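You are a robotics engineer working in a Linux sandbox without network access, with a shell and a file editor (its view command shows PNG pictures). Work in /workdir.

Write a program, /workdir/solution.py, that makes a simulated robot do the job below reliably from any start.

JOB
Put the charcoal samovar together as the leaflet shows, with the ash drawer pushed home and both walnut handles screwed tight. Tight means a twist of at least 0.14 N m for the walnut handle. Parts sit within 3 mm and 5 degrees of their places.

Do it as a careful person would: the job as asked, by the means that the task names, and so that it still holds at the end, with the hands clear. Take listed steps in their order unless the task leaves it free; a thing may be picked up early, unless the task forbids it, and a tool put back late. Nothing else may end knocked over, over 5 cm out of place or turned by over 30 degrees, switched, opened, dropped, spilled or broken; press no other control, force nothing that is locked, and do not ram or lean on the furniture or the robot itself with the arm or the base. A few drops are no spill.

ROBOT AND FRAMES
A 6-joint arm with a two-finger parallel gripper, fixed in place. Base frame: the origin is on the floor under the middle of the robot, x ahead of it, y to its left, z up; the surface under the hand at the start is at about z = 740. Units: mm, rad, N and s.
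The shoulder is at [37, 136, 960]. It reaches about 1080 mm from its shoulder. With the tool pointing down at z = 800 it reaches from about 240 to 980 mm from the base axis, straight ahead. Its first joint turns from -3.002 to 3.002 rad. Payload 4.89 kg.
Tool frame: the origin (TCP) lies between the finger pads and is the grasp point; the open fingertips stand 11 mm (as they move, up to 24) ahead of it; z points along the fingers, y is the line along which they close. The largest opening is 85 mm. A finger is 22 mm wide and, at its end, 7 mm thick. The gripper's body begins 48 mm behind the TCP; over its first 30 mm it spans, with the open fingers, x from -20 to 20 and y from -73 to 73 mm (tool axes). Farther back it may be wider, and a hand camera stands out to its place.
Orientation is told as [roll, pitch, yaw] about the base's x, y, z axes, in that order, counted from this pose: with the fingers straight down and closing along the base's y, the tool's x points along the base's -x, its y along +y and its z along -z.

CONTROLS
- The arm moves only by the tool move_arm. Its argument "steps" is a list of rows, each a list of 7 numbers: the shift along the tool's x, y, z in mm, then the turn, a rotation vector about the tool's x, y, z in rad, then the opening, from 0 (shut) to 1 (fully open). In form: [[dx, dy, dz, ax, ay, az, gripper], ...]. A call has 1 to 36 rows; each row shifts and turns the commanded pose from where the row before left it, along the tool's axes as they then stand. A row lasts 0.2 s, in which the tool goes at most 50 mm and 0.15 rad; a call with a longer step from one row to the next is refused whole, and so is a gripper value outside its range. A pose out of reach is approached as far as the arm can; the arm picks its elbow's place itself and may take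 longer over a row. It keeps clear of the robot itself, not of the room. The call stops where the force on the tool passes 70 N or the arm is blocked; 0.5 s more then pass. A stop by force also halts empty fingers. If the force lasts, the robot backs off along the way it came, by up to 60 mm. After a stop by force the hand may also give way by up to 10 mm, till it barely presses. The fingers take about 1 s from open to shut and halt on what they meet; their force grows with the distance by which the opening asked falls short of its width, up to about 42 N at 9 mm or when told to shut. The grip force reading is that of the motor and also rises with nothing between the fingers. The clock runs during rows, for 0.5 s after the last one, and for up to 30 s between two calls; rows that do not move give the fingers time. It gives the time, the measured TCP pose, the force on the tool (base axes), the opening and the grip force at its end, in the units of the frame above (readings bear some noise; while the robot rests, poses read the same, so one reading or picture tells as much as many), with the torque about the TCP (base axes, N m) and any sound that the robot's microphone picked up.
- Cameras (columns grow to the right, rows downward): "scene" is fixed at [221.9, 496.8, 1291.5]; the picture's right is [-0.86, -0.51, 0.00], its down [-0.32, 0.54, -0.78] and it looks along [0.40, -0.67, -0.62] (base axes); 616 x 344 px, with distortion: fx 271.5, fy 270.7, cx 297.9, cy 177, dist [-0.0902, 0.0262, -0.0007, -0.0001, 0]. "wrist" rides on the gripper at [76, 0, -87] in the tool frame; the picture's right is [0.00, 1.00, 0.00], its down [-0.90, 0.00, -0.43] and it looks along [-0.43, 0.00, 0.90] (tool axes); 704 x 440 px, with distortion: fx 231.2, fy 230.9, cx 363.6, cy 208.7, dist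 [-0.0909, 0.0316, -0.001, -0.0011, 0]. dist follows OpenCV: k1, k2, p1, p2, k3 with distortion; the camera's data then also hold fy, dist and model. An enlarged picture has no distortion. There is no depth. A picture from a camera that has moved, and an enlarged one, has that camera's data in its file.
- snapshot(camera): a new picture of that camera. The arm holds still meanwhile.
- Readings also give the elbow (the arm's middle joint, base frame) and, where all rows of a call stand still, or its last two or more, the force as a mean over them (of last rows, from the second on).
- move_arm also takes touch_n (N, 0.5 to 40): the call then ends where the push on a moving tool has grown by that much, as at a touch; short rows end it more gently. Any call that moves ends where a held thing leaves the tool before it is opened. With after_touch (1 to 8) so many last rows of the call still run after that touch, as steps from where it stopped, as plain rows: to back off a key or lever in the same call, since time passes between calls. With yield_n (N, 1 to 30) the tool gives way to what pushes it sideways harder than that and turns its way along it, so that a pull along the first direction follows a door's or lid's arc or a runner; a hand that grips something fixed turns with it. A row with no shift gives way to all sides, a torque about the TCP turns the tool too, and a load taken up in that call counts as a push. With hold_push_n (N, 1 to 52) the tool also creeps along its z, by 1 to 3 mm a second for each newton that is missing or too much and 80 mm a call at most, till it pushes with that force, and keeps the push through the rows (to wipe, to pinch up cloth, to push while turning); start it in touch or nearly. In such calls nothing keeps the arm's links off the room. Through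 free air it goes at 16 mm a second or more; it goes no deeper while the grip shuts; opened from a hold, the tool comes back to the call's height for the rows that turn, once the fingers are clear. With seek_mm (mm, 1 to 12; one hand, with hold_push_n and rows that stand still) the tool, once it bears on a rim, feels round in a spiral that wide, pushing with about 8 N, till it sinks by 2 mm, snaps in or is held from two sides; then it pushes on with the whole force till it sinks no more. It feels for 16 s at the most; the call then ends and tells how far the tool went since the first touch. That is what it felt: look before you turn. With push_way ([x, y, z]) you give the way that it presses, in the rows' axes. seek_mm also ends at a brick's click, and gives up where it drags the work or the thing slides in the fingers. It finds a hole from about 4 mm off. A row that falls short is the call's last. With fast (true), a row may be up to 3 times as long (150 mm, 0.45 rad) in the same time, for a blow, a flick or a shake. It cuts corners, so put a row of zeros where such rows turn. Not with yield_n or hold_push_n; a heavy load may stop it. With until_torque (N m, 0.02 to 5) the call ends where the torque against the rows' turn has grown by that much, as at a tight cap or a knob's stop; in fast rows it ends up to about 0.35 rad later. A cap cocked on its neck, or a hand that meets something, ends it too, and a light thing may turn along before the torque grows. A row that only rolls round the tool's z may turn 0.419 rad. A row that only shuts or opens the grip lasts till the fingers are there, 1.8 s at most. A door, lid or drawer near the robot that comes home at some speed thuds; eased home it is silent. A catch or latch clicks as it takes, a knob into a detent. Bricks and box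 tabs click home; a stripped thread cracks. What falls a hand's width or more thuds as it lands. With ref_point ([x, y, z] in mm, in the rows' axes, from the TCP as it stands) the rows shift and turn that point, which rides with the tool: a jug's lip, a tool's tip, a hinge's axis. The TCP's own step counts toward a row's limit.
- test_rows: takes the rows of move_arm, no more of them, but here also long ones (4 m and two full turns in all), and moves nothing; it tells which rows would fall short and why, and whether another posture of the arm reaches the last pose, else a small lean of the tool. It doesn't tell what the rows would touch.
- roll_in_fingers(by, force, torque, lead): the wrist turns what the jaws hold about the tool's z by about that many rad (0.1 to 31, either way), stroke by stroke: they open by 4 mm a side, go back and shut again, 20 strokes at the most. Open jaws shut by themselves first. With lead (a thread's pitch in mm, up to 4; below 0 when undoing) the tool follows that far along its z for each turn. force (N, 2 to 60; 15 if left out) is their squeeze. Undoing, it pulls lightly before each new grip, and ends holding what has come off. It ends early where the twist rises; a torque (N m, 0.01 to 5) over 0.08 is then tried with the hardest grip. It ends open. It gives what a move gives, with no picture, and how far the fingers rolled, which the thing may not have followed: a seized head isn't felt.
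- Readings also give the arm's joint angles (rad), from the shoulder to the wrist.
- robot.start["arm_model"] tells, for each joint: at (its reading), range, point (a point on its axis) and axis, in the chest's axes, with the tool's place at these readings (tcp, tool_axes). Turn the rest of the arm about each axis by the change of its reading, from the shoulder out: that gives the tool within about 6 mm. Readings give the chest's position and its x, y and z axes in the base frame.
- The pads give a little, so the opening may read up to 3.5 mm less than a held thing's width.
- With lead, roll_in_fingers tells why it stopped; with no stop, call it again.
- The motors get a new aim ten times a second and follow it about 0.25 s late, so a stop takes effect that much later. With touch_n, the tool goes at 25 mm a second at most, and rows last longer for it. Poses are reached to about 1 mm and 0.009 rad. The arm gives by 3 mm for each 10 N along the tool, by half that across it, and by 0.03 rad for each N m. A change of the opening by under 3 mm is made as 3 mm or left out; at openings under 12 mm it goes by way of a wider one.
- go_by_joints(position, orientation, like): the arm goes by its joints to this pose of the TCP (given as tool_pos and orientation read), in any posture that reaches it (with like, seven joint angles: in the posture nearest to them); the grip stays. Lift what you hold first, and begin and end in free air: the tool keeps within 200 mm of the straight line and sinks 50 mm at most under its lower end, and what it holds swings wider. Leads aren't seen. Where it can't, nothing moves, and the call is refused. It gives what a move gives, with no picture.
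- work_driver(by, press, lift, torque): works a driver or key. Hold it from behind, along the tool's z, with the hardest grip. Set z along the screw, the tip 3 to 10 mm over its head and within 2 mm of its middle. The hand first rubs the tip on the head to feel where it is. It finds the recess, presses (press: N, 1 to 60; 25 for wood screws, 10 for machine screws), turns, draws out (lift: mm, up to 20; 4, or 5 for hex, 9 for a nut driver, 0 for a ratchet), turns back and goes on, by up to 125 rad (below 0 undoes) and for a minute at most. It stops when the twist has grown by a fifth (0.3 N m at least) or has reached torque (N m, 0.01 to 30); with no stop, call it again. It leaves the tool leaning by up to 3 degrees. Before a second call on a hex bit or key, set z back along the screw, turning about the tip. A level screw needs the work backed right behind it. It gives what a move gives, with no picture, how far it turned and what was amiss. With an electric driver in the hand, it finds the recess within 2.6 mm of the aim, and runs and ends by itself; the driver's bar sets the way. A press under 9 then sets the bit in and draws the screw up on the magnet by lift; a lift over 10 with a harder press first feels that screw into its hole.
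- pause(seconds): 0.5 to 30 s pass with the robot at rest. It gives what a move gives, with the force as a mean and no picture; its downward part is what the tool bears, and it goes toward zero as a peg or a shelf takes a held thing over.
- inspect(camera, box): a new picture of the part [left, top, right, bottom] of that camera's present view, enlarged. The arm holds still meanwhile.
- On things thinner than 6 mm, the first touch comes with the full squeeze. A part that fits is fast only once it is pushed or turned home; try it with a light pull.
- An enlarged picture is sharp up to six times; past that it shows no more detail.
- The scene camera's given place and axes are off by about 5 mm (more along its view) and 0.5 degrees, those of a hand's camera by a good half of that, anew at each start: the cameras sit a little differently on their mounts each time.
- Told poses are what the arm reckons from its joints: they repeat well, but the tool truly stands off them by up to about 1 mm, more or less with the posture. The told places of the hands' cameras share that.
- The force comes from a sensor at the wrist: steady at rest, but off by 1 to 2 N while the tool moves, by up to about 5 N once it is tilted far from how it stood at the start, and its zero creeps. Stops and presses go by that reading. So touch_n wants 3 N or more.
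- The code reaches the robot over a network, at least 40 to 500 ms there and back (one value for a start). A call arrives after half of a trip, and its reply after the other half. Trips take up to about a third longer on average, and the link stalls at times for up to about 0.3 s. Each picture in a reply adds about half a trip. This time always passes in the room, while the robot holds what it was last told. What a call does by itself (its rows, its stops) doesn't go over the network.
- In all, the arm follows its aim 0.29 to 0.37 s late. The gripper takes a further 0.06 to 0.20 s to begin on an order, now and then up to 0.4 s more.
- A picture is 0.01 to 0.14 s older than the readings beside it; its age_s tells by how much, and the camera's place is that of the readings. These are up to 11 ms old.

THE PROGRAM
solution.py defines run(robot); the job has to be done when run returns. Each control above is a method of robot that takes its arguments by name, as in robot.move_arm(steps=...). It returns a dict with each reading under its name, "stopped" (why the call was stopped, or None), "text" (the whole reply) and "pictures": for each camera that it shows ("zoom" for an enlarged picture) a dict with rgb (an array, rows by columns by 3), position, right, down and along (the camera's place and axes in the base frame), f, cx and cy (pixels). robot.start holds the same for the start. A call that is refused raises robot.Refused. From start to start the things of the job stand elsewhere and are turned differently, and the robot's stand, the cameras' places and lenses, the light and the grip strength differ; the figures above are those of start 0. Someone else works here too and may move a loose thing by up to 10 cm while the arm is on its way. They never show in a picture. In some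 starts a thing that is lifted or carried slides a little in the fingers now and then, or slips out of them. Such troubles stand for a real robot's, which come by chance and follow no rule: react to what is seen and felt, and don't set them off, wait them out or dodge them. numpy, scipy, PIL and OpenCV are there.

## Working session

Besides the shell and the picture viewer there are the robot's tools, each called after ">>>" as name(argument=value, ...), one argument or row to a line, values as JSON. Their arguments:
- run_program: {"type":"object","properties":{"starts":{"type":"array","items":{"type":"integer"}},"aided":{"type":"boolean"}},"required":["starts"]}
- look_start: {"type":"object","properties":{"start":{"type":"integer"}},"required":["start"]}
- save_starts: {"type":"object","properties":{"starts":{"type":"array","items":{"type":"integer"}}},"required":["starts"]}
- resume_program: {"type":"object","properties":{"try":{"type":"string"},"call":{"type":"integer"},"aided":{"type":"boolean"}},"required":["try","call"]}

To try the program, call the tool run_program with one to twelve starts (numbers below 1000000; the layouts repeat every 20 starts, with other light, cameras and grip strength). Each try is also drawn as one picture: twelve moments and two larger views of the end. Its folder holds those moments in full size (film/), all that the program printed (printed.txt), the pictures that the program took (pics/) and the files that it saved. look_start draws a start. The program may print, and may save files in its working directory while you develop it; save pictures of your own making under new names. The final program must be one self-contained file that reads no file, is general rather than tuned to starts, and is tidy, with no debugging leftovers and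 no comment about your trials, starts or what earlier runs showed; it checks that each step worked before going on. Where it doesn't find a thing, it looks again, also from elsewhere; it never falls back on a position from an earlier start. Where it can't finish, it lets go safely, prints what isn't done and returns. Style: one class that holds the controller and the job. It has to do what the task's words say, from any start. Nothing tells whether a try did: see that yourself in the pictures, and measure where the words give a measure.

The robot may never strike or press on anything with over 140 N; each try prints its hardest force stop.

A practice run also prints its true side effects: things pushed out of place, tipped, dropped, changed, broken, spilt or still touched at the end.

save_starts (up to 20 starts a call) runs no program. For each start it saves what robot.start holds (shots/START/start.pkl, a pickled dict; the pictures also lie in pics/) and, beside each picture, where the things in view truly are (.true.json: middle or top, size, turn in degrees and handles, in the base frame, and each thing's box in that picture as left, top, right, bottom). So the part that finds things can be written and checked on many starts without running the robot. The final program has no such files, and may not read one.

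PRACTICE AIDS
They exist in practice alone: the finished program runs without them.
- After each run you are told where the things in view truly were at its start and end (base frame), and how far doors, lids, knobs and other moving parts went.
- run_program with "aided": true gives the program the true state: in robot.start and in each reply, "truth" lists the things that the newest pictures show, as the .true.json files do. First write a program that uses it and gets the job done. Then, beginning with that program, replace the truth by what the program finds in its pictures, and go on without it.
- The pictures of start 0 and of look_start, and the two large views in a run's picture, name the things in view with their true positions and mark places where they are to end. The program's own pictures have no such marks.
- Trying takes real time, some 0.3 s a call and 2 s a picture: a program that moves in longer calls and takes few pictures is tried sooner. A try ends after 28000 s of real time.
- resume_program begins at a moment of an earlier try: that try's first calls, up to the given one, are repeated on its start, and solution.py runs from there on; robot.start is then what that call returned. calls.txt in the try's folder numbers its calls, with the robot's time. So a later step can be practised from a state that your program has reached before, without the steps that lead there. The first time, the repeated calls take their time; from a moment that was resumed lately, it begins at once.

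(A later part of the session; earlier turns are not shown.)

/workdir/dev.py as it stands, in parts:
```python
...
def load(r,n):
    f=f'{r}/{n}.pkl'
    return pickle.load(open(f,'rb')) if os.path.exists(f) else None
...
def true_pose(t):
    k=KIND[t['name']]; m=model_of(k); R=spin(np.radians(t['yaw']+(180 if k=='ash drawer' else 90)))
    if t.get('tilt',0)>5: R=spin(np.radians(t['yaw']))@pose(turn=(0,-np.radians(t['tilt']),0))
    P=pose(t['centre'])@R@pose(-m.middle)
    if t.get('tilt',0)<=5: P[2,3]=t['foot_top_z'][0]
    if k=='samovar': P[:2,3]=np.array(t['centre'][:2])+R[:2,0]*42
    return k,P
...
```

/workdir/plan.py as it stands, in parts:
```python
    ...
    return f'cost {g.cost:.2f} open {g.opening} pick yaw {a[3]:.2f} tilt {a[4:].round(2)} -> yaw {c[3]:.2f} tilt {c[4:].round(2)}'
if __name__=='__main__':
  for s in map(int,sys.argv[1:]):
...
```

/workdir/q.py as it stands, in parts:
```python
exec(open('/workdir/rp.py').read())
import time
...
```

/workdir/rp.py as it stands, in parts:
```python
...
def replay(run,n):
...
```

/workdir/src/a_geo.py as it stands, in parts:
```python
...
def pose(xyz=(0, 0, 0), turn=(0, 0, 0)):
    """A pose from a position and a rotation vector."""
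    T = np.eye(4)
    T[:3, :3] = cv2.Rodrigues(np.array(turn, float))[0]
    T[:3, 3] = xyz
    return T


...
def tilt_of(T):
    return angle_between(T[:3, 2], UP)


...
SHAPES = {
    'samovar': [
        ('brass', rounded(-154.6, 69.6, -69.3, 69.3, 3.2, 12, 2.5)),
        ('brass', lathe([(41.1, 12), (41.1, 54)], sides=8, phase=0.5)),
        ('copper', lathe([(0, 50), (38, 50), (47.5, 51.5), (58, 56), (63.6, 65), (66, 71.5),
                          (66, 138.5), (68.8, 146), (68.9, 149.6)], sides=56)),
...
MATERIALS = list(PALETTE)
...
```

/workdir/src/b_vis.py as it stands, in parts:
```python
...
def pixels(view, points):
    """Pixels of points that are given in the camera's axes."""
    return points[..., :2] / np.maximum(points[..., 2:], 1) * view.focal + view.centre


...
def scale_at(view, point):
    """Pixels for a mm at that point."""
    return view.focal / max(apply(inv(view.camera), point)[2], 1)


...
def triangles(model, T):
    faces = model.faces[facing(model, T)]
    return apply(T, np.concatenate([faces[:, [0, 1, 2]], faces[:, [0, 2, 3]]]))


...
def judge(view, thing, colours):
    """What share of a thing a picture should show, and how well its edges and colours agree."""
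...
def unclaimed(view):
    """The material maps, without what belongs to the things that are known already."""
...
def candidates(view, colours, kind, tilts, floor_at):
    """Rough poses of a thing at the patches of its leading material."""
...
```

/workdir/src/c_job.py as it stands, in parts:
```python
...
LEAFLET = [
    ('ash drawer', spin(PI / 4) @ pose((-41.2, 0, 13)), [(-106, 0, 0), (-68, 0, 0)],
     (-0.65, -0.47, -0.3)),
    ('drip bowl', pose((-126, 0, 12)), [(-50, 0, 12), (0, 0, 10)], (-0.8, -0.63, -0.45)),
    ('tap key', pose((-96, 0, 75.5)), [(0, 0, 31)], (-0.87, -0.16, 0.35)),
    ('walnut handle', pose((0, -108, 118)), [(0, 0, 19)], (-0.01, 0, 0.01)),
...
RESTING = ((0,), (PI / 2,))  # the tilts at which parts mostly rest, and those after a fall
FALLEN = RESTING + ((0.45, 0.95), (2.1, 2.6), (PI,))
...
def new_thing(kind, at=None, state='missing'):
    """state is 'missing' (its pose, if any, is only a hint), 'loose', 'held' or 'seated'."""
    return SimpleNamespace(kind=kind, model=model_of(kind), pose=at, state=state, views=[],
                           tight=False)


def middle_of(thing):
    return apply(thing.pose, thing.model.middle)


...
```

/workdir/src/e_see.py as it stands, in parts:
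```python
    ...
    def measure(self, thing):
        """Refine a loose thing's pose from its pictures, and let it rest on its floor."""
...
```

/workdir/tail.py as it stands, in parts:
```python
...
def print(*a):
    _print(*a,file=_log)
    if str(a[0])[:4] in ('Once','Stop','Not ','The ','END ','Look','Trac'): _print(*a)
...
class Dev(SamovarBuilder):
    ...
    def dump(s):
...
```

View /workdir/start0/pics/000_wrist.png

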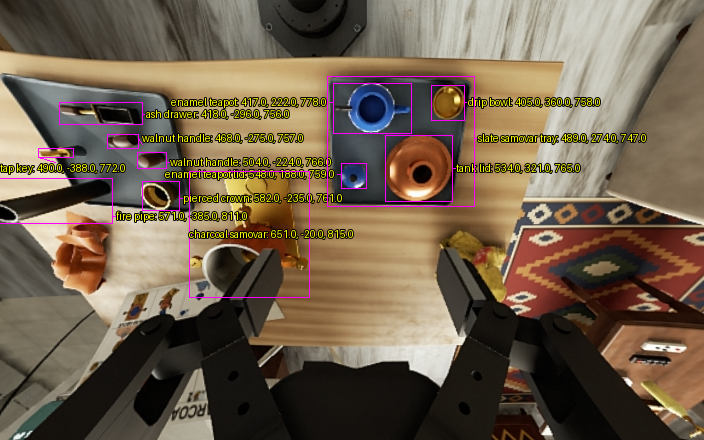

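```bash
cd /workdir && grep -n "" runs/014_start8/log.txt | grep -A70 -m1 "SEATED True tank" | grep -v "LAG" | cut -c1-330 | awk 'NR>2'; grep -n "crown" runs/014_start8/log.txt | grep -o "^[0-9]*:\|crown:[^|]*" | paste -sd' ' | cut -c1-2500
```

```text
313:   #194 t817 move_arm n23  [677.9, 348.4, 954.2] [-0.002, -0.295, 0.0] F[-0.1, -1.7, 1.1] gap 85.1   
314:   #195 t818 move_arm n2 {'touch_n': 8} [677.9, 348.6, 952.4] [-0.002, -0.295, 0.0] F[-0.2, -1.8, 1.7] gap 85.1   
315:   #196 picture 49 f=485
316:      cpu 2.3 | 
317:   #197 t824 move_arm n15  [663.9, 301.3, 1023.7] [0.003, -0.298, 0.899] F[0.3, -1.3, 1.5] gap 85.1   
318:   #198 picture 50 f=387
319:      cpu 14.2 | 
320:   #199 t844 move_arm n22  [664.8, 394.9, 1024.0] [-0.003, -0.297, -0.897] F[0.3, -1.0, 0.6] gap 85.1   
321:   #200 picture 51 f=388
322:      cpu 19.6 | tray:l s0.81 e0.71 c0.64 d[-0.6, -0.9, -0.6] t0/0 | ot lid:l s1.00 e0.84 c0.69 d[-1.3, -0.5, -0.5] t0/0
323:   #201 t868 move_arm n15  [744.8, 348.4, 1027.5] [0.005, 0.1, -0.005] F[-0.1, -0.3, 0.1] gap 85.1   
324:   #202 picture 52 f=388
325:      cpu 13.7 | tray:l s0.34 e0.63 c0.74 d[-0.6, -0.9, -0.6] t0/0 | ot lid:l s0.62 e0.84 c0.99 d[-1.3, -0.5, -0.5] t0/0
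326:   #203 t885 move_arm n11  [641.5, 348.4, 1024.5] [0.003, -0.298, -0.005] F[0.2, -1.5, 1.4] gap 85.1   
327:   #204 t886 move_arm n2 {'touch_n': 8} [641.5, 348.4, 1024.5] [0.003, -0.298, -0.005] F[0.3, -1.2, 1.5] gap 85.1   
328:   #205 picture 53 f=388
329:      cpu 13.8 | tray:l s0.18 e0.64 c0.76 d[-0.6, -0.9, -0.6] t0/0
330:   #206 t904 move_arm n15  [742.5, 213.4, 995.1] [0.005, -0.295, 0.895] F[0.3, -1.0, 1.3] gap 85.1   
331:   #207 t905 move_arm n2 {'touch_n': 8} [742.3, 212.9, 990.9] [0.005, -0.295, 0.895] F[0.1, -1.4, 1.6] gap 85.1   
332:   #208 picture 54 f=388
333:      cpu 13.6 | 
334:   #209 t924 move_arm n22  [562.7, 307.1, 992.2] [-0.002, -0.295, -0.901] F[0.4, -0.9, 0.9] gap 85.1   
335:   #210 picture 55 f=388
336:      cpu 14.7 | tray:l s0.95 e0.62 c0.75 d[-0.6, -0.9, -0.6] t0/0 | teapot:l s1.00 e0.72 c0.71 d[-1.1, -0.1, -0.5] t0/0 | ot lid:l s1.00 e0.81 c0.73 d[-1.1, -0.0, -0.5] t0/0
337:   #211 t943 move_arm n17  [758.6, 519.5, 997.1] [0.002, -0.145, -0.005] F[-0.3, -1.2, 1.0] gap 85.1   
338:   #212 picture 56 f=387
339:      cpu 19.9 | 
340:   #213 t967 move_arm n15  [540.8, 520.4, 993.5] [0.0, -0.297, -0.003] F[0.7, -1.0, 1.6] gap 85.1   
341:   #214 t968 move_arm n2 {'touch_n': 8} [540.6, 520.4, 992.4] [0.0, -0.297, -0.003] F[0.4, -1.8, 0.8] gap 85.1   
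342:   #215 picture 57 f=387
343:      cpu 8.4 | tray:l s0.09 e0.67 c0.35 d[-0.6, -0.9, -0.6] t0/0
344:   #216 t981 move_arm n19  [382.1, 214.5, 992.8] [0.009, -0.297, 0.897] F[0.5, -1.5, 1.0] gap 85.1   
345:   #217 picture 58 f=388
346:      cpu 0.3 | tray:l s0.87 e0.55 c0.80 d[-0.6, -0.9, -0.6] t0/0 | teapot:l s0.99 e0.71 c0.90 d[-1.5, -0.7, -0.5] t0/0 | ot lid:l s1.00 e0.85 c0.77 d[-1.6, -0.4, -0.5] t0/0
347:   #218 t987 move_arm n22  [383.7, 567.3, 993.5] [-0.002, -0.297, -0.906] F[0.2, -1.5, 0.4] gap 85.1   
348:   #219 picture 59 f=388
349:      cpu 0.1 | tray:l s0.10 e0.79 c0.12 
350:   #220 t994 move_arm n31  [822.7, -0.4, 994.1] [0.002, 0.106, 0.002] F[0.3, -0.7, 0.1] gap 85.1   
351:   #221 picture 60 f=387
352:      cpu 2.5 | amovar:l s0.16 e0.76 c0.81 d[-1.2, 0.3, 0.8] t0/0 | handle:s s1.00 e0.69 c0.45 d[-1.2, 0.7, -1.0] t0/0 | nk lid:s s0.52 e0.75 c0.85 d[-0.3, -0.5, -0.7] t0/0
353:   #222 t1001 move_arm n17  [539.5, 0.2, 992.5] [0.002, -0.295, -0.005] F[0.4, -1.7, 1.0] gap 85.1   
354:   #223 picture 61 f=389
355:      cpu 6.2 | amovar:l s0.49 e0.71 c0.95 d[-1.2, 0.3, 0.8] t0/0 | tray:l s0.67 e0.66 c0.79 d[-0.6, -0.9, -0.6] t0/0 | drawer:s s0.17 e0.56 c0.65 d[-0.4, -0.0, -0.3] t0/0 | p bowl:s s0.96 e0.73 c0.98 d[0.5, 0.5, -1.6] t0/0 | ap key:s s0.88 e0.69 c0.93 d[-1.6, -0.3, -1.3] t1/0 | nk lid:s s0.14 e0.66 c0.39 d[-0.3, -0.5, -0.7]
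356:   #224 t1012 move_arm n18  [701.9, 292.6, 951.7] [0.003, -0.297, 0.897] F[0.2, -2.1, 1.7] gap 85.1   
357:   #225 t1013 move_arm n2 {'touch_n': 8} [701.8, 292.7, 947.8] [0.003, -0.297, 0.897] F[0.9, -1.8, 1.5] gap 85.1   
358:   #226 picture 62 f=485
359:      cpu 13.9 | 
360:   #227 t1032 move_arm n22  [382.8, 47.2, 992.4] [-0.002, -0.295, -0.901] F[0.4, -0.5, 0.5] gap 85.1   
361:   #228 picture 63 f=388
362:      cpu 3.1 | amovar:l s0.15 e0.80 c0.80 d[-1.2, 0.3, 0.8] t0/0 | tray:l s0.67 e0.62 c0.78 d[-0.6, -0.9, -0.6] t0/0 | p bowl:s s0.68 e0.72 c0.83 d[0.5, 0.5, -1.6] t0/0 | teapot:l s1.00 e0.72 c0.91 d[-1.3, -0.4, -0.5] t0/0 | ot lid:l s1.00 e0.84 c0.69 d[-1.4, -0.2, -0.5] t0/0
363:   #229 t1041 move_arm n25  [822.1, -260.5, 993.4] [0.0, 0.108, -0.004] F[0.3, -0.1, -0.3] gap 85.1   
365:   #230 picture 64 f=388
366:      cpu 6.1 | amovar:l s0.18 e0.76 c0.86 d[-1.2, 0.3, 0.8] t0/0 | drawer:s s0.20 e0.68 c0.69 d[-0.4, -0.0, -0.3] t0/0 | handle:s s1.00 e0.63 c0.43 d[-1.0, 0.5, -0.7] t1/0 | nk lid:s s0.52 e0.73 c0.77 d[-0.3, -0.5, -0.7] t0/0 |  crown:l s1.00 e0.58 c0.09 d[326.1, -115.3, 12.8] t113/0
367:   #231 t1051 move_arm n14  [874.7, -451.7, 958.6] [0.0, -0.297, -0.002] F[0.7, -1.8, 1.0] gap 85.1   
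369:   #232 t1052 move_arm n3 {'touch_n': 8} [874.5, -451.5, 952.5] [0.0, -0.295, -0.002] F[0.6, -1.5, 1.3] gap 85.1   
371:   #233 picture 65 f=486
372:PICK pierced crown [921.4, -461.2, 780.8] tilt 1.99 cost 2.89 open 82 [-0.08 -0.06 -0.73] -> [-0.   -0.    1.26]
373:      cpu 7.3 |  crown:l s1.00 e0.65 c0.20 d[332.0, -124.0, 12.9] t114/0
374:   #234 t1063 move_arm n11  [848.9, -455.8, 923.5] [0.005, -0.73, -0.086] F[0.5, -2.6, 2.2] gap 82.5   
376:   #235 t1069 move_arm n25 {'touch_n': 8} [848.8, -456.7, 808.0] [0.005, -0.73, -0.086] F[0.6, -3.0, 2.7] gap 82.5   
378:   #236 picture 66 f=609
379:Once more: the pierced crown is no longer there.
380:      cpu 1.9 | 
381:   #237 t1074 move_arm n13  [845.6, -460.2, 1024.1] [0.003, -0.295, -0.002] F[0.8, -1.4, 1.0] gap 85.1   
31: crown:l s1.00 e0.47 c0.98 d[127.8, 684.1, 10.2] t96/0  284: crown:l s0.17 e0.65 c0.91 d[127.8, 684.1, 10.2] t96/0  355: crown:l s1.00 e0.45 c0.90 d[143.3, 647.1, 5.6] t30/0  366: crown:l s1.00 e0.58 c0.09 d[326.1, -115.3, 12.8] t113/0 372: 373: crown:l s1.00 e0.65 c0.20 d[332.0, -124.0, 12.9] t114/0 379: 388: 389: crown:l s1.00 e0.55 c0.30 d[344.9, -209.3, 10.1] t95/0 396: crown:l s1.00 e0.44 c0.52 d[343.7, -209.2, 10.6] t98/0 399: 400: crown:l s1.00 e0.52 c0.36 d[318.7, -207.4, 13.1] t120/0 404: 411: 412: crown:l s1.00 e0.53 c0.37 d[317.3, -207.4, 12.7] t128/0 416: 417: crown: a place cannot be looked at. 418: crown: a place cannot be looked at. 419: crown: a place cannot be looked at. 420: crown: a place cannot be looked at. 421: crown: a place cannot be looked at. 422: crown: a place cannot be looked at. 423: crown: a place cannot be looked at. 424: crown: a place cannot be looked at. 425: crown: a place cannot be looked at. 426: crown: a place cannot be looked at. 427: crown: a place cannot be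 looked at. 428: crown: a place cannot be looked at. 429: crown: a place cannot be looked at. 430: crown: a place cannot be looked at. 431: crown: a place cannot be looked at. 432: crown: a place cannot be looked at. 433: crown: a place cannot be looked at. 434: crown: a place cannot be looked at. 435: crown: a place cannot be looked at. 436: crown: a place cannot be looked at. 437: crown: a place cannot be looked at. 438: crown: a place cannot be looked at. 439: crown: a place cannot be looked at. 440: crown: a place cannot be looked at. 441: crown: a place cannot be looked at. 442: crown: a place cannot be looked at. 443: crown: a place cannot be looked at. 444: crown: a place cannot be looked at. 445: crown: a place cannot be looked at. 446: crown: a place cannot be looked at. 447: 448: 449: crown:l s1.00 e0.54 c0.72 d[2076.5, -123.9, 8.6] t89/0
```

```bash
cd /workdir && cat > stat.py <<'E'
import re,glob,collections,numpy as np
R=collections.defaultdict(list)
for f in glob.glob('runs/01[2-9]_start*/log.txt')+glob.glob('runs/013_start*/printed.txt'):
    for m in re.finditer(r'([\w ]{4,6}):(\w) s([\d.]+) e([\d.]+) c(-?[\d.]+) d\[([^\]]*)\] t(\d+)/(\d+)',open(f).read()):
        d=np.linalg.norm(eval(m[6])); s,e,c=map(float,m.group(3,4,5))
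        if s>0.6 and m[1].strip() not in('tray','amovar') and (d<4 or d>15): R[m[1].strip(),m[2],d<4].append((e,c))
for k in sorted(R):
    a=np.array(R[k]); print(k,len(a),'e',np.percentile(a[:,0],[0,5,50,95,100]).round(2),'c',np.percentile(a[:,1],[0,5,50,95,100]).round(2))
E
python stat.py; mv stat.py st.py
```

```text
('ap key', 'h', np.True_) 5 e [0.71 0.71 0.74 0.78 0.78] c [0.86 0.87 0.92 0.94 0.94]
('ap key', 'l', np.True_) 59 e [0.52 0.56 0.67 0.73 0.74] c [0.21 0.5  0.7  0.78 0.87]
('ap key', 's', np.True_) 51 e [0.36 0.52 0.56 0.68 0.69] c [0.28 0.67 0.73 0.94 0.95]
('crown', 'h', np.True_) 3 e [0.66 0.66 0.66 0.7  0.71] c [0.73 0.73 0.75 0.76 0.76]
('crown', 'l', np.False_) 21 e [0.35 0.42 0.45 0.58 0.65] c [0.09 0.2  0.9  0.98 0.99]
('crown', 'l', np.True_) 39 e [0.71 0.71 0.83 0.9  0.91] c [0.22 0.38 0.72 0.91 0.92]
('crown', 's', np.True_) 3 e [0.79 0.79 0.81 0.81 0.81] c [0.75 0.76 0.81 0.82 0.82]
('drawer', 'h', np.True_) 16 e [0.41 0.42 0.51 0.7  0.73] c [0.63 0.7  0.79 0.82 0.83]
('drawer', 'l', np.False_) 12 e [0.1  0.16 0.52 0.59 0.59] c [-0.82 -0.7   0.48  0.78  0.81]
('drawer', 'l', np.True_) 40 e [0.6  0.68 0.75 0.82 0.82] c [0.51 0.54 0.68 0.78 0.8 ]
('drawer', 's', np.True_) 5 e [0.69 0.7  0.74 0.77 0.77] c [0.76 0.78 0.86 0.89 0.89]
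('e pipe', 'h', np.True_) 5 e [0.64 0.64 0.66 0.68 0.68] c [0.58 0.58 0.64 0.65 0.65]
('e pipe', 'l', np.False_) 20 e [0.33 0.39 0.65 0.73 0.82] c [-0.05  0.01  0.16  0.7   0.72]
('e pipe', 'l', np.True_) 32 e [0.68 0.7  0.73 0.83 0.91] c [0.09 0.21 0.38 0.62 0.66]
('e pipe', 's', np.True_) 7 e [0.73 0.74 0.78 0.8  0.8 ] c [0.53 0.55 0.67 0.71 0.72]
('handle', 'h', np.True_) 17 e [0.56 0.58 0.63 0.7  0.7 ] c [0.27 0.35 0.52 0.63 0.65]
('handle', 'l', np.True_) 154 e [0.17 0.57 0.69 0.78 0.83] c [0.1  0.32 0.68 0.82 0.88]
('handle', 's', np.True_) 252 e [0.51 0.63 0.71 0.77 0.79] c [0.14 0.22 0.53 0.71 0.77]
('nk lid', 'h', np.True_) 5 e [0.67 0.67 0.68 0.71 0.71] c [0.48 0.5  0.56 0.57 0.57]
('nk lid', 'l', np.True_) 49 e [0.59 0.72 0.81 0.85 0.86] c [0.51 0.59 0.72 0.86 0.91]
('nk lid', 's', np.True_) 11 e [0.6  0.6  0.66 0.7  0.72] c [0.45 0.48 0.58 0.73 0.78]
('ot lid', 'l', np.True_) 109 e [0.7  0.75 0.83 0.88 0.89] c [0.43 0.61 0.79 0.88 0.99]
('p bowl', 'h', np.True_) 6 e [0.7  0.7  0.74 0.76 0.77] c [0.72 0.73 0.81 0.92 0.94]
('p bowl', 'l', np.True_) 25 e [0.71 0.71 0.8  0.89 0.9 ] c [0.65 0.74 0.9  0.97 0.98]
('p bowl', 's', np.True_) 53 e [0.51 0.57 0.74 0.81 0.86] c [0.39 0.8  0.93 0.99 1.  ]
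('teapot', 'h', np.True_) 57 e [0.51 0.63 0.68 0.7  0.71] c [0.58 0.68 0.73 0.76 0.81]
('teapot', 'l', np.True_) 117 e [0.51 0.58 0.71 0.76 0.8 ] c [0.59 0.74 0.81 0.86 0.91]
```

```bash
cd /workdir && sed -n '120,175p' runs/014_start1/log.txt | grep -v LAG | cut -c1-250; python - <<'E'
import json,glob
for s in (0,1,8):
    f=glob.glob(f'shots/{s}/**/*wrist*true.json',recursive=True)+glob.glob(f'shots/{s}/**/*scene*true.json',recursive=True)
    seen=set()
    for g in f:
        d=json.load(open(g))
        for t in (d if isinstance(d,list) else d['things']):
            if t['name'] not in seen and any(k in t['name'] for k in('tray','leaf','nap','cloth','table','samovar')): seen.add(t['name']); print(s,{k:v for k,v in t.items() if k not in('box',)})
E
```

```text
   #74 t353 move_arm n2  [524.1, -225.1, 798.3] [0.197, -0.203, 0.775] F[0.6, -0.1, 2.2] gap 28.0   
   #75 t356 move_arm n11  [525.1, -217.9, 803.8] [-0.002, 0.166, 0.777] F[0.1, 0.4, -0.6] gap 28.0   
   #76 t357 move_arm n4 {'touch_n': 8} [525.2, -218.0, 801.7] [-0.002, 0.164, 0.777] F[0.3, 0.7, 0.8] gap 28.0  stopped in row 3: the force on the tool changed by as much as was aske 
Once more: something is in the way.
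   #77 t358 move_arm n3  [525.2, -218.0, 801.7] [-0.002, 0.166, 0.777] F[0.5, 0.7, 0.3] gap 28.0   
   #78 t360 move_arm n6 {'touch_n': 10} [525.3, -218.0, 826.5] [-0.004, 0.166, 0.777] F[-0.1, 0.8, -1.0] gap 28.0   
   #79 t362 move_arm n8  [525.2, -218.0, 826.4] [-0.002, 0.166, 0.777] F[-0.1, 0.6, -1.0] gap 28.0   
   #80 t364 move_arm n8 {'touch_n': 8} [525.7, -218.6, 801.8] [-0.002, 0.155, 0.777] F[0.5, 1.0, 0.7] gap 28.0  stopped in row 8: the force on the tool changed by as much as was aske 
   #81 t366 move_arm n2  [525.7, -218.6, 801.8] [-0.002, 0.155, 0.777] F[0.0, 0.9, -0.3] gap 48.4   
   #82 t370 move_arm n16  [448.4, -235.5, 1007.8] [-0.002, -0.297, 0.002] F[-0.2, 0.7, 0.1] gap 85.2   
   #83 picture 24 f=387
      cpu 7.3 | amovar:l s0.65 e0.80 c0.86 d[-0.4, 0.1, 1.8] t0/0 | tray:l s0.82 e0.67 c0.81 d[-2.3, -0.5, -4.8] t0/0 | drawer:l s1.00 e0.76 c0.69 d[4.5, -0.2, -10.7] t94/23 | ap key:l s1.00 e0.66 c0.73 d[0.1, 0.0, -0.2] t0/0 | handle:l s1.00 e0.73 c
   #84 t381 move_arm n15  [493.7, -258.9, 955.3] [0.006, -0.298, 0.896] F[0.0, 0.9, 0.3] gap 85.2   
   #85 t382 move_arm n3 {'touch_n': 8} [493.9, -259.0, 948.3] [0.006, -0.298, 0.896] F[0.6, 0.9, 0.6] gap 85.2   
   #86 picture 25 f=485
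PICK ash drawer [513.8, -247.7, 773.9] tilt 1.62 cost 1.20 open 41 [ 0.69 -0.16  0.12] -> [1.57 0.   0.87]
      cpu 15.4 | tray:l s0.62 e0.48 c0.84 d[-2.3, -0.5, -4.8] t0/0 | drawer:l s1.00 e0.60 c0.72 d[0.9, 1.1, -4.8] t93/23 | handle:l s1.00 e0.64 c0.81 d[0.2, -0.4, 0.2] t0/0 | handle:l s1.00 e0.73 c0.76 d[-0.3, -0.2, 0.7] t90/90
   #87 t402 move_arm n12  [532.2, -216.0, 926.4] [-0.052, 0.203, 0.684] F[-0.4, 0.8, -0.5] gap 41.2   
   #88 t406 move_arm n18 {'touch_n': 8} [531.0, -217.0, 844.7] [-0.052, 0.203, 0.684] F[-0.4, 0.9, -0.3] gap 41.2   
   #89 picture 26 f=518
      cpu 0.2 | tray:l s0.39 e0.33 c0.87 d[-2.3, -0.5, -4.8] t0/0 | drawer:l s1.00 e0.53 c0.81 d[1.7, 1.0, -6.4] t89/23 | handle:l s1.00 e0.65 c0.79 d[0.8, 0.3, 0.2] t0/0 | handle:l s0.47 e0.54 c0.79 d[-0.3, -0.2, 0.7] t90/90
   #90 t407 move_arm n3  [532.4, -221.6, 827.8] [0.019, 0.209, 0.717] F[0.0, 1.0, -0.1] gap 41.2   
   #91 t410 move_arm n8 {'touch_n': 6} [528.2, -225.0, 800.5] [0.019, 0.209, 0.717] F[0.2, 0.5, 0.5] gap 41.2  stopped in row 8: the force on the tool changed by as much as was aske 
   #92 t411 move_arm n2  [528.2, -225.0, 800.5] [0.019, 0.209, 0.717] F[0.1, 0.1, -0.1] gap 41.2   
   #93 t413 move_arm n7  [536.5, -218.3, 849.0] [0.017, 0.21, 0.717] F[0.0, 0.5, -1.1] gap 41.2   
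Once more: the fingers missed the ash drawer.
   #94 t416 move_arm n15  [482.6, -237.3, 952.0] [-0.009, -0.297, 0.0] F[-0.1, 0.4, 0.2] gap 85.2   
   #95 picture 27 f=483
      cpu 7.1 | amovar:l s0.11 e0.77 c0.55 d[-0.4, 0.1, 1.8] t0/0 | tray:l s0.68 e0.59 c0.83 d[-2.3, -0.5, -4.8] t0/0 | drawer:l s1.00 e0.58 c0.69 d[-1.9, 3.8, 0.1] t94/85 | ap key:l s1.00 e0.70 c0.76 d[0.3, -0.1, -0.2] t0/0 | handle:l s1.00 e0.74 c0
   #96 t427 move_arm n15  [510.2, -275.1, 942.3] [0.0, -0.3, 0.896] F[0.4, 0.9, 0.5] gap 85.2   
   #97 t428 move_arm n2 {'touch_n': 8} [510.1, -275.0, 941.3] [0.0, -0.3, 0.896] F[0.5, 1.3, 0.7] gap 85.2   
   #98 picture 28 f=482
PICK ash drawer [533.1, -266.0, 762.3] tilt 1.65 cost 1.98 open 41 [ 0.6  -0.18  0.12] -> [1.57 0.   0.87]
      cpu 16.9 | tray:l s0.59 e0.50 c0.80 d[-2.3, -0.5, -4.8] t0/0 | drawer:l s1.00 e0.68 c0.65 d[-2.1, 4.3, 0.3] t95/85 | handle:l s1.00 e0.70 c0.69 d[0.2, -0.2, 0.2] t0/0 | handle:l s1.00 e0.78 c0.69 d[-0.4, -0.2, 0.8] t91/90
   #99 t449 move_arm n12  [553.6, -232.6, 925.7] [-0.087, 0.204, 0.595] F[-0.5, 1.0, -0.3] gap 41.6   
   #100 t454 move_arm n20 {'touch_n': 8} [553.7, -232.4, 831.6] [-0.087, 0.204, 0.595] F[-0.5, 0.7, -0.6] gap 41.6   
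   #101 picture 29 f=478
      cpu 0.2 | tray:l s0.41 e0.23 c0.82 d[-2.3, -0.5, -4.8] t0/0 | drawer:l s1.00 e0.76 c0.72 d[-1.5, 5.1, 0.3] t95/85 | handle:l s0.49 e0.56 c0.69 d[0.2, -0.2, 0.2] t0/0 | handle:l s0.32 e0.49 c0.90 d[-0.4, -0.2, 0.8] t91/90
   #102 t456 move_arm n3  [551.4, -234.4, 817.7] [-0.094, 0.194, 0.585] F[-0.6, 0.9, -0.1] gap 41.6   
   #103 t457 move_arm n7 {'touch_n': 6} [549.4, -238.4, 798.2] [-0.101, 0.192, 0.583] F[-0.7, 0.9, 0.9] gap 41.6  stopped in row 6: the force on the tool changed by as much as was aske 
   #104 t458 move_arm n2  [549.4, -238.3, 798.2] [-0.101, 0.192, 0.583] F[-0.6, 0.7, 0.0] gap 41.6   
   #105 t460 move_arm n7  [554.3, -229.4, 846.3] [-0.101, 0.192, 0.583] F[-0.5, 0.7, -0.7] gap 41.6   
Once more: the fingers missed the ash drawer.
   #106 t464 move_arm n14  [502.5, -255.3, 941.7] [0.005, -0.298, 0.003] F[-0.6, 0.8, -0.1] gap 85.2   
   #107 picture 30 f=483
PICK ash drawer [533.3, -266.5, 762.8] tilt 1.67 cost 2.08 open 41 [ 0.61 -0.19  0.1 ] -> [1.57 0.   0.87]
      cpu 16.4 | tray:l s0.59 e0.56 c0.80 d[-2.3, -0.5, -4.8] t0/0 | drawer:l s1.00 e0.58 c0.74 d[-1.9, 3.8, 0.5] t96/85 | ap key:l s1.00 e0.71 c0.76 d[0.3, 0.1, -0.2] t0/0 | handle:l s1.00 e0.73 c0.75 d[0.3, -0.0, 0.2] t0/0 | handle:l s0.54 e0.79 c0
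   #108 t484 move_arm n13  [552.1, -232.7, 926.1] [-0.102, 0.187, 0.599] F[-0.4, 0.5, -0.7] gap 40.8   
   #109 t489 move_arm n20 {'touch_n': 8} [551.8, -233.0, 833.1] [-0.101, 0.188, 0.598] F[-0.2, 0.7, 0.3] gap 40.8   
   #110 picture 31 f=483
      cpu 0.2 | tray:l s0.40 e0.21 c0.83 d[-2.3, -0.5, -4.8] t0/0 | drawer:l s1.00 e0.76 c0.76 d[-1.0, 3.9, 0.9] t99/85 | handle:l s0.42 e0.62 c0.71 d[0.3, -0.0, 0.2] t0/0 | handle:l s0.33 e0.56 c0.90 d[-0.4, -0.2, 0.8] t91/90
   #111 t491 move_arm n3  [549.9, -233.8, 818.0] [-0.148, 0.194, 0.581] F[-0.5, 0.8, -0.3] gap 40.8   
   #112 t493 move_arm n8 {'touch_n': 6} [548.9, -238.0, 799.7] [-0.147, 0.197, 0.583] F[-0.3, 0.5, 0.0] gap 40.8  stopped in row 7: the force on the tool changed by as much as was aske 
   #113 t494 move_arm n2  [548.9, -238.0, 799.7] [-0.147, 0.197, 0.581] F[-0.2, 0.6, 0.5] gap 40.8   
0 {'name': 'slate samovar tray', 'centre': [489.0, 274.0, 747.0], 'size': [260.0, 250.0, 14.0], 'yaw': -91.0, 'tilt': 0, 'foot_top_z': [740.0, 754.0]}
0 {'name': 'charcoal samovar', 'centre': [651.0, -20.0, 815.0], 'size': [240.0, 225.0, 150.0], 'yaw': -90.0, 'tilt': 0, 'foot_top_z': [740.0, 890.0]}
1 {'name': 'slate samovar tray', 'centre': [444.0, 314.0, 747.0], 'size': [260.0, 250.0, 14.0], 'yaw': -90.0, 'tilt': 0, 'foot_top_z': [740.0, 754.0]}
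1 {'name': 'charcoal samovar', 'centre': [601.0, 30.0, 815.0], 'size': [240.0, 225.0, 150.0], 'yaw': -90.0, 'tilt': 0, 'foot_top_z': [740.0, 890.0]}
8 {'name': 'charcoal samovar', 'centre': [651.0, -120.0, 815.0], 'size': [240.0, 225.0, 150.0], 'yaw': -90.0, 'tilt': 0, 'foot_top_z': [740.0, 890.0]}
8 {'name': 'slate samovar tray', 'centre': [498.0, 162.0, 747.0], 'size': [260.0, 250.0, 14.0], 'yaw': -90.0, 'tilt': 0, 'foot_top_z': [740.0, 754.0]}
```

```bash
cd /workdir && cat rp.py dev.py ed.py; ls runs/014_start0 | head -80 | paste -sd' '; sed -n 1,12p runs/014_start0/calls.txt | cut -c1-200; nproc
```

```text
exec(open('/workdir/plan.py').read().split("if __name__")[0])
def replay(run,n):
    d=pickle.load(open(f'/workdir/runs/{run}/v{n:03d}.pkl','rb'))
    st=pickle.load(open(f"/workdir/shots/{int(run.split('start')[1])%20}/start.pkl",'rb'))
    b=SamovarBuilder(SimpleNamespace(start=st,Refused=KeyError)); b.table=d['table']
    for k,state,P in d['things']:
        t=next(t for t in [b.samovar,b.holder,*b.trays,*b.parts] if t.kind==k and t.pose is None); t.pose=P; t.state=state
        if state=='held': b.held=t; b.in_hand=inv(d['tool'])@P; b.grip=SimpleNamespace(**d['grip'])
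    T=d['tool']; b.reading=dict(st,tool_pos=T[:3,3],orientation=Rotation.from_matrix((T@inv(pointing(0)))[:3,:3]).as_euler('xyz'),finger_gap=d['gap']); b.aim=T
    im=d['image'].astype(np.float32)
    hand=SimpleNamespace(kind='hand',state='',model=hand_of(int(round(d['gap']))).in_view,pose=T)
    v=SimpleNamespace(image=im,camera=d['camera'],focal=d['focal'],centre=d['centre'],size=np.array(im.shape[1::-1]),edges=edge_maps(im),colours=material_maps(im),screens=[hand]+[t for t in b.solids() if t.state!='missing' and t.kind!='tray'])
    return b,v,d
import os
os.environ['OMP_NUM_THREADS']=os.environ['OPENBLAS_NUM_THREADS']='1'
import pickle,json,glob,sys,os
sys.path.insert(0,'/workdir')
from PIL import Image
exec(''.join(open(f).read() for f in sorted(glob.glob('/workdir/src/*.py'))))
def cam_of(p):
    C=np.eye(4); u,_,vt=np.linalg.svd(np.c_[p['right'],p['down'],p['along']]); C[:3,:3]=u@vt; C[:3,3]=p['position']; return C
def tool_of(pos,o):
    T=np.eye(4); T[:3,:3]=Rotation.from_euler('xyz',o).as_matrix(); T=T@pointing(0); T[:3,3]=pos; return T
def Th(kind,P): return SimpleNamespace(kind=kind,model=model_of(kind),pose=P)
def draw(view,items,im=None,count=900):
    im=np.ascontiguousarray(view.image.clip(0,255).astype(np.uint8)) if im is None else im
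    for k,t in enumerate(items):
        _,uv,_,_=outline(view,t.model,inv(view.camera)@t.pose,screen_triangles(view,t),count)
        for u in uv: cv2.circle(im,(int(u[0]*16),int(u[1]*16)),12,[(0,255,0),(255,0,255),(0,255,255),(255,255,0)][k%4],-1,cv2.LINE_AA,4)
    return im
def sheet(ims,cols,out='/workdir/m.png',sc=1,rot=True):
    ims=[i[::-1,::-1] if rot else i for i in ims]
    h=max(i.shape[0] for i in ims); w=max(i.shape[1] for i in ims)
    ims=[np.pad(i,((0,h-i.shape[0]),(0,w-i.shape[1]),(0,0))) for i in ims]; ims+=[ims[0]*0]*(-len(ims)%cols)
    I=Image.fromarray(np.vstack([np.hstack(ims[i:i+cols]) for i in range(0,len(ims),cols)])); I.resize((int(I.width*sc),int(I.height*sc)),Image.LANCZOS).save(out)
RUNS=sorted(glob.glob('/workdir/runs/01[12]_*'))
def load(r,n):
    f=f'{r}/{n}.pkl'
    return pickle.load(open(f,'rb')) if os.path.exists(f) else None
def truth_of(r):
    out={}
    for f in sorted(glob.glob(r+'/*.pkl')):
        p=pickle.load(open(f,'rb'))
        for t in (p.get('truth') or []) if isinstance(p,dict) else []: out[(t['name'],tuple(t['centre']))]=t
    return list(out.values())
def view_of(p,H=np.eye(4),g=np.ones(3)):
    T=tool_of(*p['tool'][:2]); return make_view(p,cam_of(p)@H,g,[SimpleNamespace(kind='hand',model=hand_of(min(85,round(p['tool'][2]))).in_view,pose=T)])
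def calib(views,A,model=None):
    m=model or model_of('samovar'); n=len(views)
    def placing(x):
        H=pose(x[:3],x[3:6]); P=A@pose(x[6:9],(0,0,x[9]))
        return [inv(v.camera@H@pose(j[:3],j[3:]))@P for v,j in zip(views,x[10:].reshape(-1,6))]
    x=adjust([(v,m,screen_triangles(v)) for v in views],placing,[3]*3+[.006]*3+[10,10,1.5,.05]+([.4]*3+[.0007]*3)*n,[8,4,2,1.5,1,1,1],count=700)
    return pose(x[:3],x[3:6]),A@pose(x[6:9],(0,0,x[9])),x
KIND={'charcoal samovar':'samovar','slate fittings tray':'tray','slate samovar tray':'tray','enamel teapot':'teapot','enamel teapot lid':'teapot lid','tank lid':'tank lid','pierced crown':'pierced crown','fire pipe':'fire pipe','drip bowl':'drip bowl','ash drawer':'ash drawer','tap key':'tap key','walnut handle':'walnut handle'}
def true_pose(t):
    k=KIND[t['name']]; m=model_of(k); R=spin(np.radians(t['yaw']+(180 if k=='ash drawer' else 90)))
    if t.get('tilt',0)>5: R=spin(np.radians(t['yaw']))@pose(turn=(0,-np.radians(t['tilt']),0))
    P=pose(t['centre'])@R@pose(-m.middle)
    if t.get('tilt',0)<=5: P[2,3]=t['foot_top_z'][0]
    if k=='samovar': P[:2,3]=np.array(t['centre'][:2])+R[:2,0]*42
    return k,P
def scene_of(r):
    out=[]
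    for t in truth_of(r):
        if t['name'] in KIND:
            k,P=true_pose(t)
            if not any(k==a and norm(P[:3,3]-Q[:3,3])<8 for a,Q in out): out.append((k,P))
    return out
def sub(f,a,b):
    f='/workdir/src/'+f+'.py'; s=open(f).read(); assert s.count(a)==1,(f,a,s.count(a)); open(f,'w').write(s.replace(a,b))
def between(f,a,b,new):
    f='/workdir/src/'+f+'.py'; s=open(f).read(); i=s.index(a); j=s.index(b,i) if b else len(s); open(f,'w').write(s[:i]+new+s[j:])
calls.txt film film.png log.txt o001.jpg o002.jpg o003.jpg o004.jpg o005.jpg o006.jpg o007.jpg o008.jpg o009.jpg o010.jpg o011.jpg o012.jpg o013.jpg o014.jpg o015.jpg o016.jpg o017.jpg o018.jpg o019.jpg o020.jpg o021.jpg o022.jpg o023.jpg o024.jpg o025.jpg o026.jpg o027.jpg o028.jpg o029.jpg o030.jpg o031.jpg o032.jpg o033.jpg o034.jpg o035.jpg o036.jpg o037.jpg o038.jpg o039.jpg o040.jpg o041.jpg o042.jpg o043.jpg o044.jpg o045.jpg o046.jpg o047.jpg o048.jpg o049.jpg o050.jpg o051.jpg o052.jpg o053.jpg o054.jpg o055.jpg o056.jpg o057.jpg o058.jpg o059.jpg o060.jpg o061.jpg o062.jpg o063.jpg o064.jpg o065.jpg o066.jpg o067.jpg o068.jpg o069.jpg o070.jpg o071.jpg o072.jpg o073.jpg o074.jpg o075.jpg o076.jpg
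1 3.9 s move_arm
2 4.3 s inspect
3 11.0 s move_arm
4 13.0 s move_arm
5 13.4 s inspect
6 18.4 s move_arm
7 19.8 s move_arm
8 20.1 s inspect
9 25.4 s move_arm
10 26.9 s move_arm
11 27.3 s inspect
12 32.6 s move_arm
2
```

```bash
cd /workdir && cat > g1.py <<'E'
exec(open('/workdir/rp.py').read())
import time
def scene(run,ns):
    out=[];views=[]
    for n in ns:
        b,v,d=replay(run,n); views.append(v)
        for t in d['truth']:
            if t['name'] in KIND:
                k,P=true_pose(t)
                if k=='tray': P=pose((*t['centre'][:2],740),(0,0,np.radians(t['yaw']+90)))
                if not any(k==a.kind and norm(P[:3,3]-a.pose[:3,3])<8 for a in out): out.append(new_thing(k,P,'loose'))
    return b,views,out
def feats(view,t,maps):
    j=judge(view,t,maps)
    if j.shown<0.6: return None
    T=inv(view.camera)@t.pose
    m=np.zeros(view.image.shape[:2],np.uint8)
    for c in np.round(pixels(view,triangles(t.model,T))).astype(np.int32): cv2.fillConvexPoly(m,c,1)
    s=scale_at(view,middle_of(t)); k=lambda r: cv2.dilate(m,cv2.getStructuringElement(cv2.MORPH_ELLIPSE,(2*r+1,)*2))
    ring=(k(int(2+7*s))-k(3))>0
    lead=MATERIALS.index(SHAPES[t.kind][0][0])
    halo=maps[lead][ring].clip(0).mean() if ring.any() else 0
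    floor=(maps[0][ring]<-0.0)  # unused
    return [round(float(x),2) for x in (j.edges,j.colours,halo,s)]
def go(run,ns,kinds,tilts,ghost):
    b,views,things=scene(run,ns); res=[]
    for kind in kinds:
        known=[t for t in things if t.kind!='tray' and (ghost or t.kind!=kind)]
        for v in views: v.screens=v.screens[:1]+known
        colours=[unclaimed(v) for v in views]
        for ts in tilts:
            for P in candidates(views[-1],colours[-1],kind,ts,b.floor_at):
                t=new_thing(kind,P); t.views=[v for v,c in zip(views,colours) if judge(v,t,c).shown>0.6]
                if not t.views or t.views[-1] is not views[-1]: continue
                b.measure(t)
                gap=min([norm(middle_of(t)-middle_of(o)) for o in things if o.kind==kind]+[999])
                res.append((run,ns,kind,ghost,round(gap,1),round(tilt_of(t.pose),2),middle_of(t).round().tolist(),[feats(v,t,c) for v,c in zip(views,colours)]))
    return res
if __name__=='__main__':
    K=[l[0] for l in LEAFLET]; K=sorted(set(K)); out=[]
    half=int(sys.argv[1])
    jobs=[(f'014_start{s}',ns,K,RESTING,g) for s in (0,1,3,8) for ns in ((7,8),(8,7),(9,10),(10,9)) for g in (True,False)]
    jobs+=[('014_start8',ns,['pierced crown','tap key','walnut handle','drip bowl'],FALLEN,True) for ns in ((49,50),(50,51),(52,53),(64,65),(65,67),(67,68),(68,69),(69,70))]
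    jobs+=[('014_start0',ns,['fire pipe','ash drawer','walnut handle'],RESTING,True) for ns in ((37,38),(38,39),(39,40),(40,41),(41,42),(46,47))]
    for j in jobs[half::2]:
        t0=time.time(); out+=go(*j); print(j[:2],round(time.time()-t0),flush=True)
        pickle.dump(out,open(f'g1_{half}.pkl','wb'))
E
(timeout 570 python g1.py 0 > g1_0.txt 2>&1 &) ; timeout 570 python g1.py 1 2>&1 | tail -30; cat g1_0.txt | tail -3
```

```text
('014_start0', (7, 8)) 29
('014_start0', (8, 7)) 20
('014_start0', (9, 10)) 21
('014_start0', (10, 9)) 20
('014_start1', (7, 8)) 30
('014_start1', (8, 7)) 13
('014_start1', (9, 10)) 18
('014_start1', (10, 9)) 21
('014_start3', (7, 8)) 17
('014_start3', (8, 7)) 11
('014_start3', (9, 10)) 12
('014_start3', (10, 9)) 19
('014_start8', (7, 8)) 14
('014_start8', (8, 7)) 17
('014_start8', (9, 10)) 18
('014_start8', (10, 9)) 20
('014_start8', (50, 51)) 38
('014_start8', (64, 65)) 37
('014_start8', (67, 68)) 48
('014_start8', (69, 70)) 28
('014_start0', (38, 39)) 8
('014_start0', (40, 41)) 8
('014_start0', (46, 47)) 14
('014_start0', (37, 38)) 11
('014_start0', (39, 40)) 7
('014_start0', (41, 42)) 12
```

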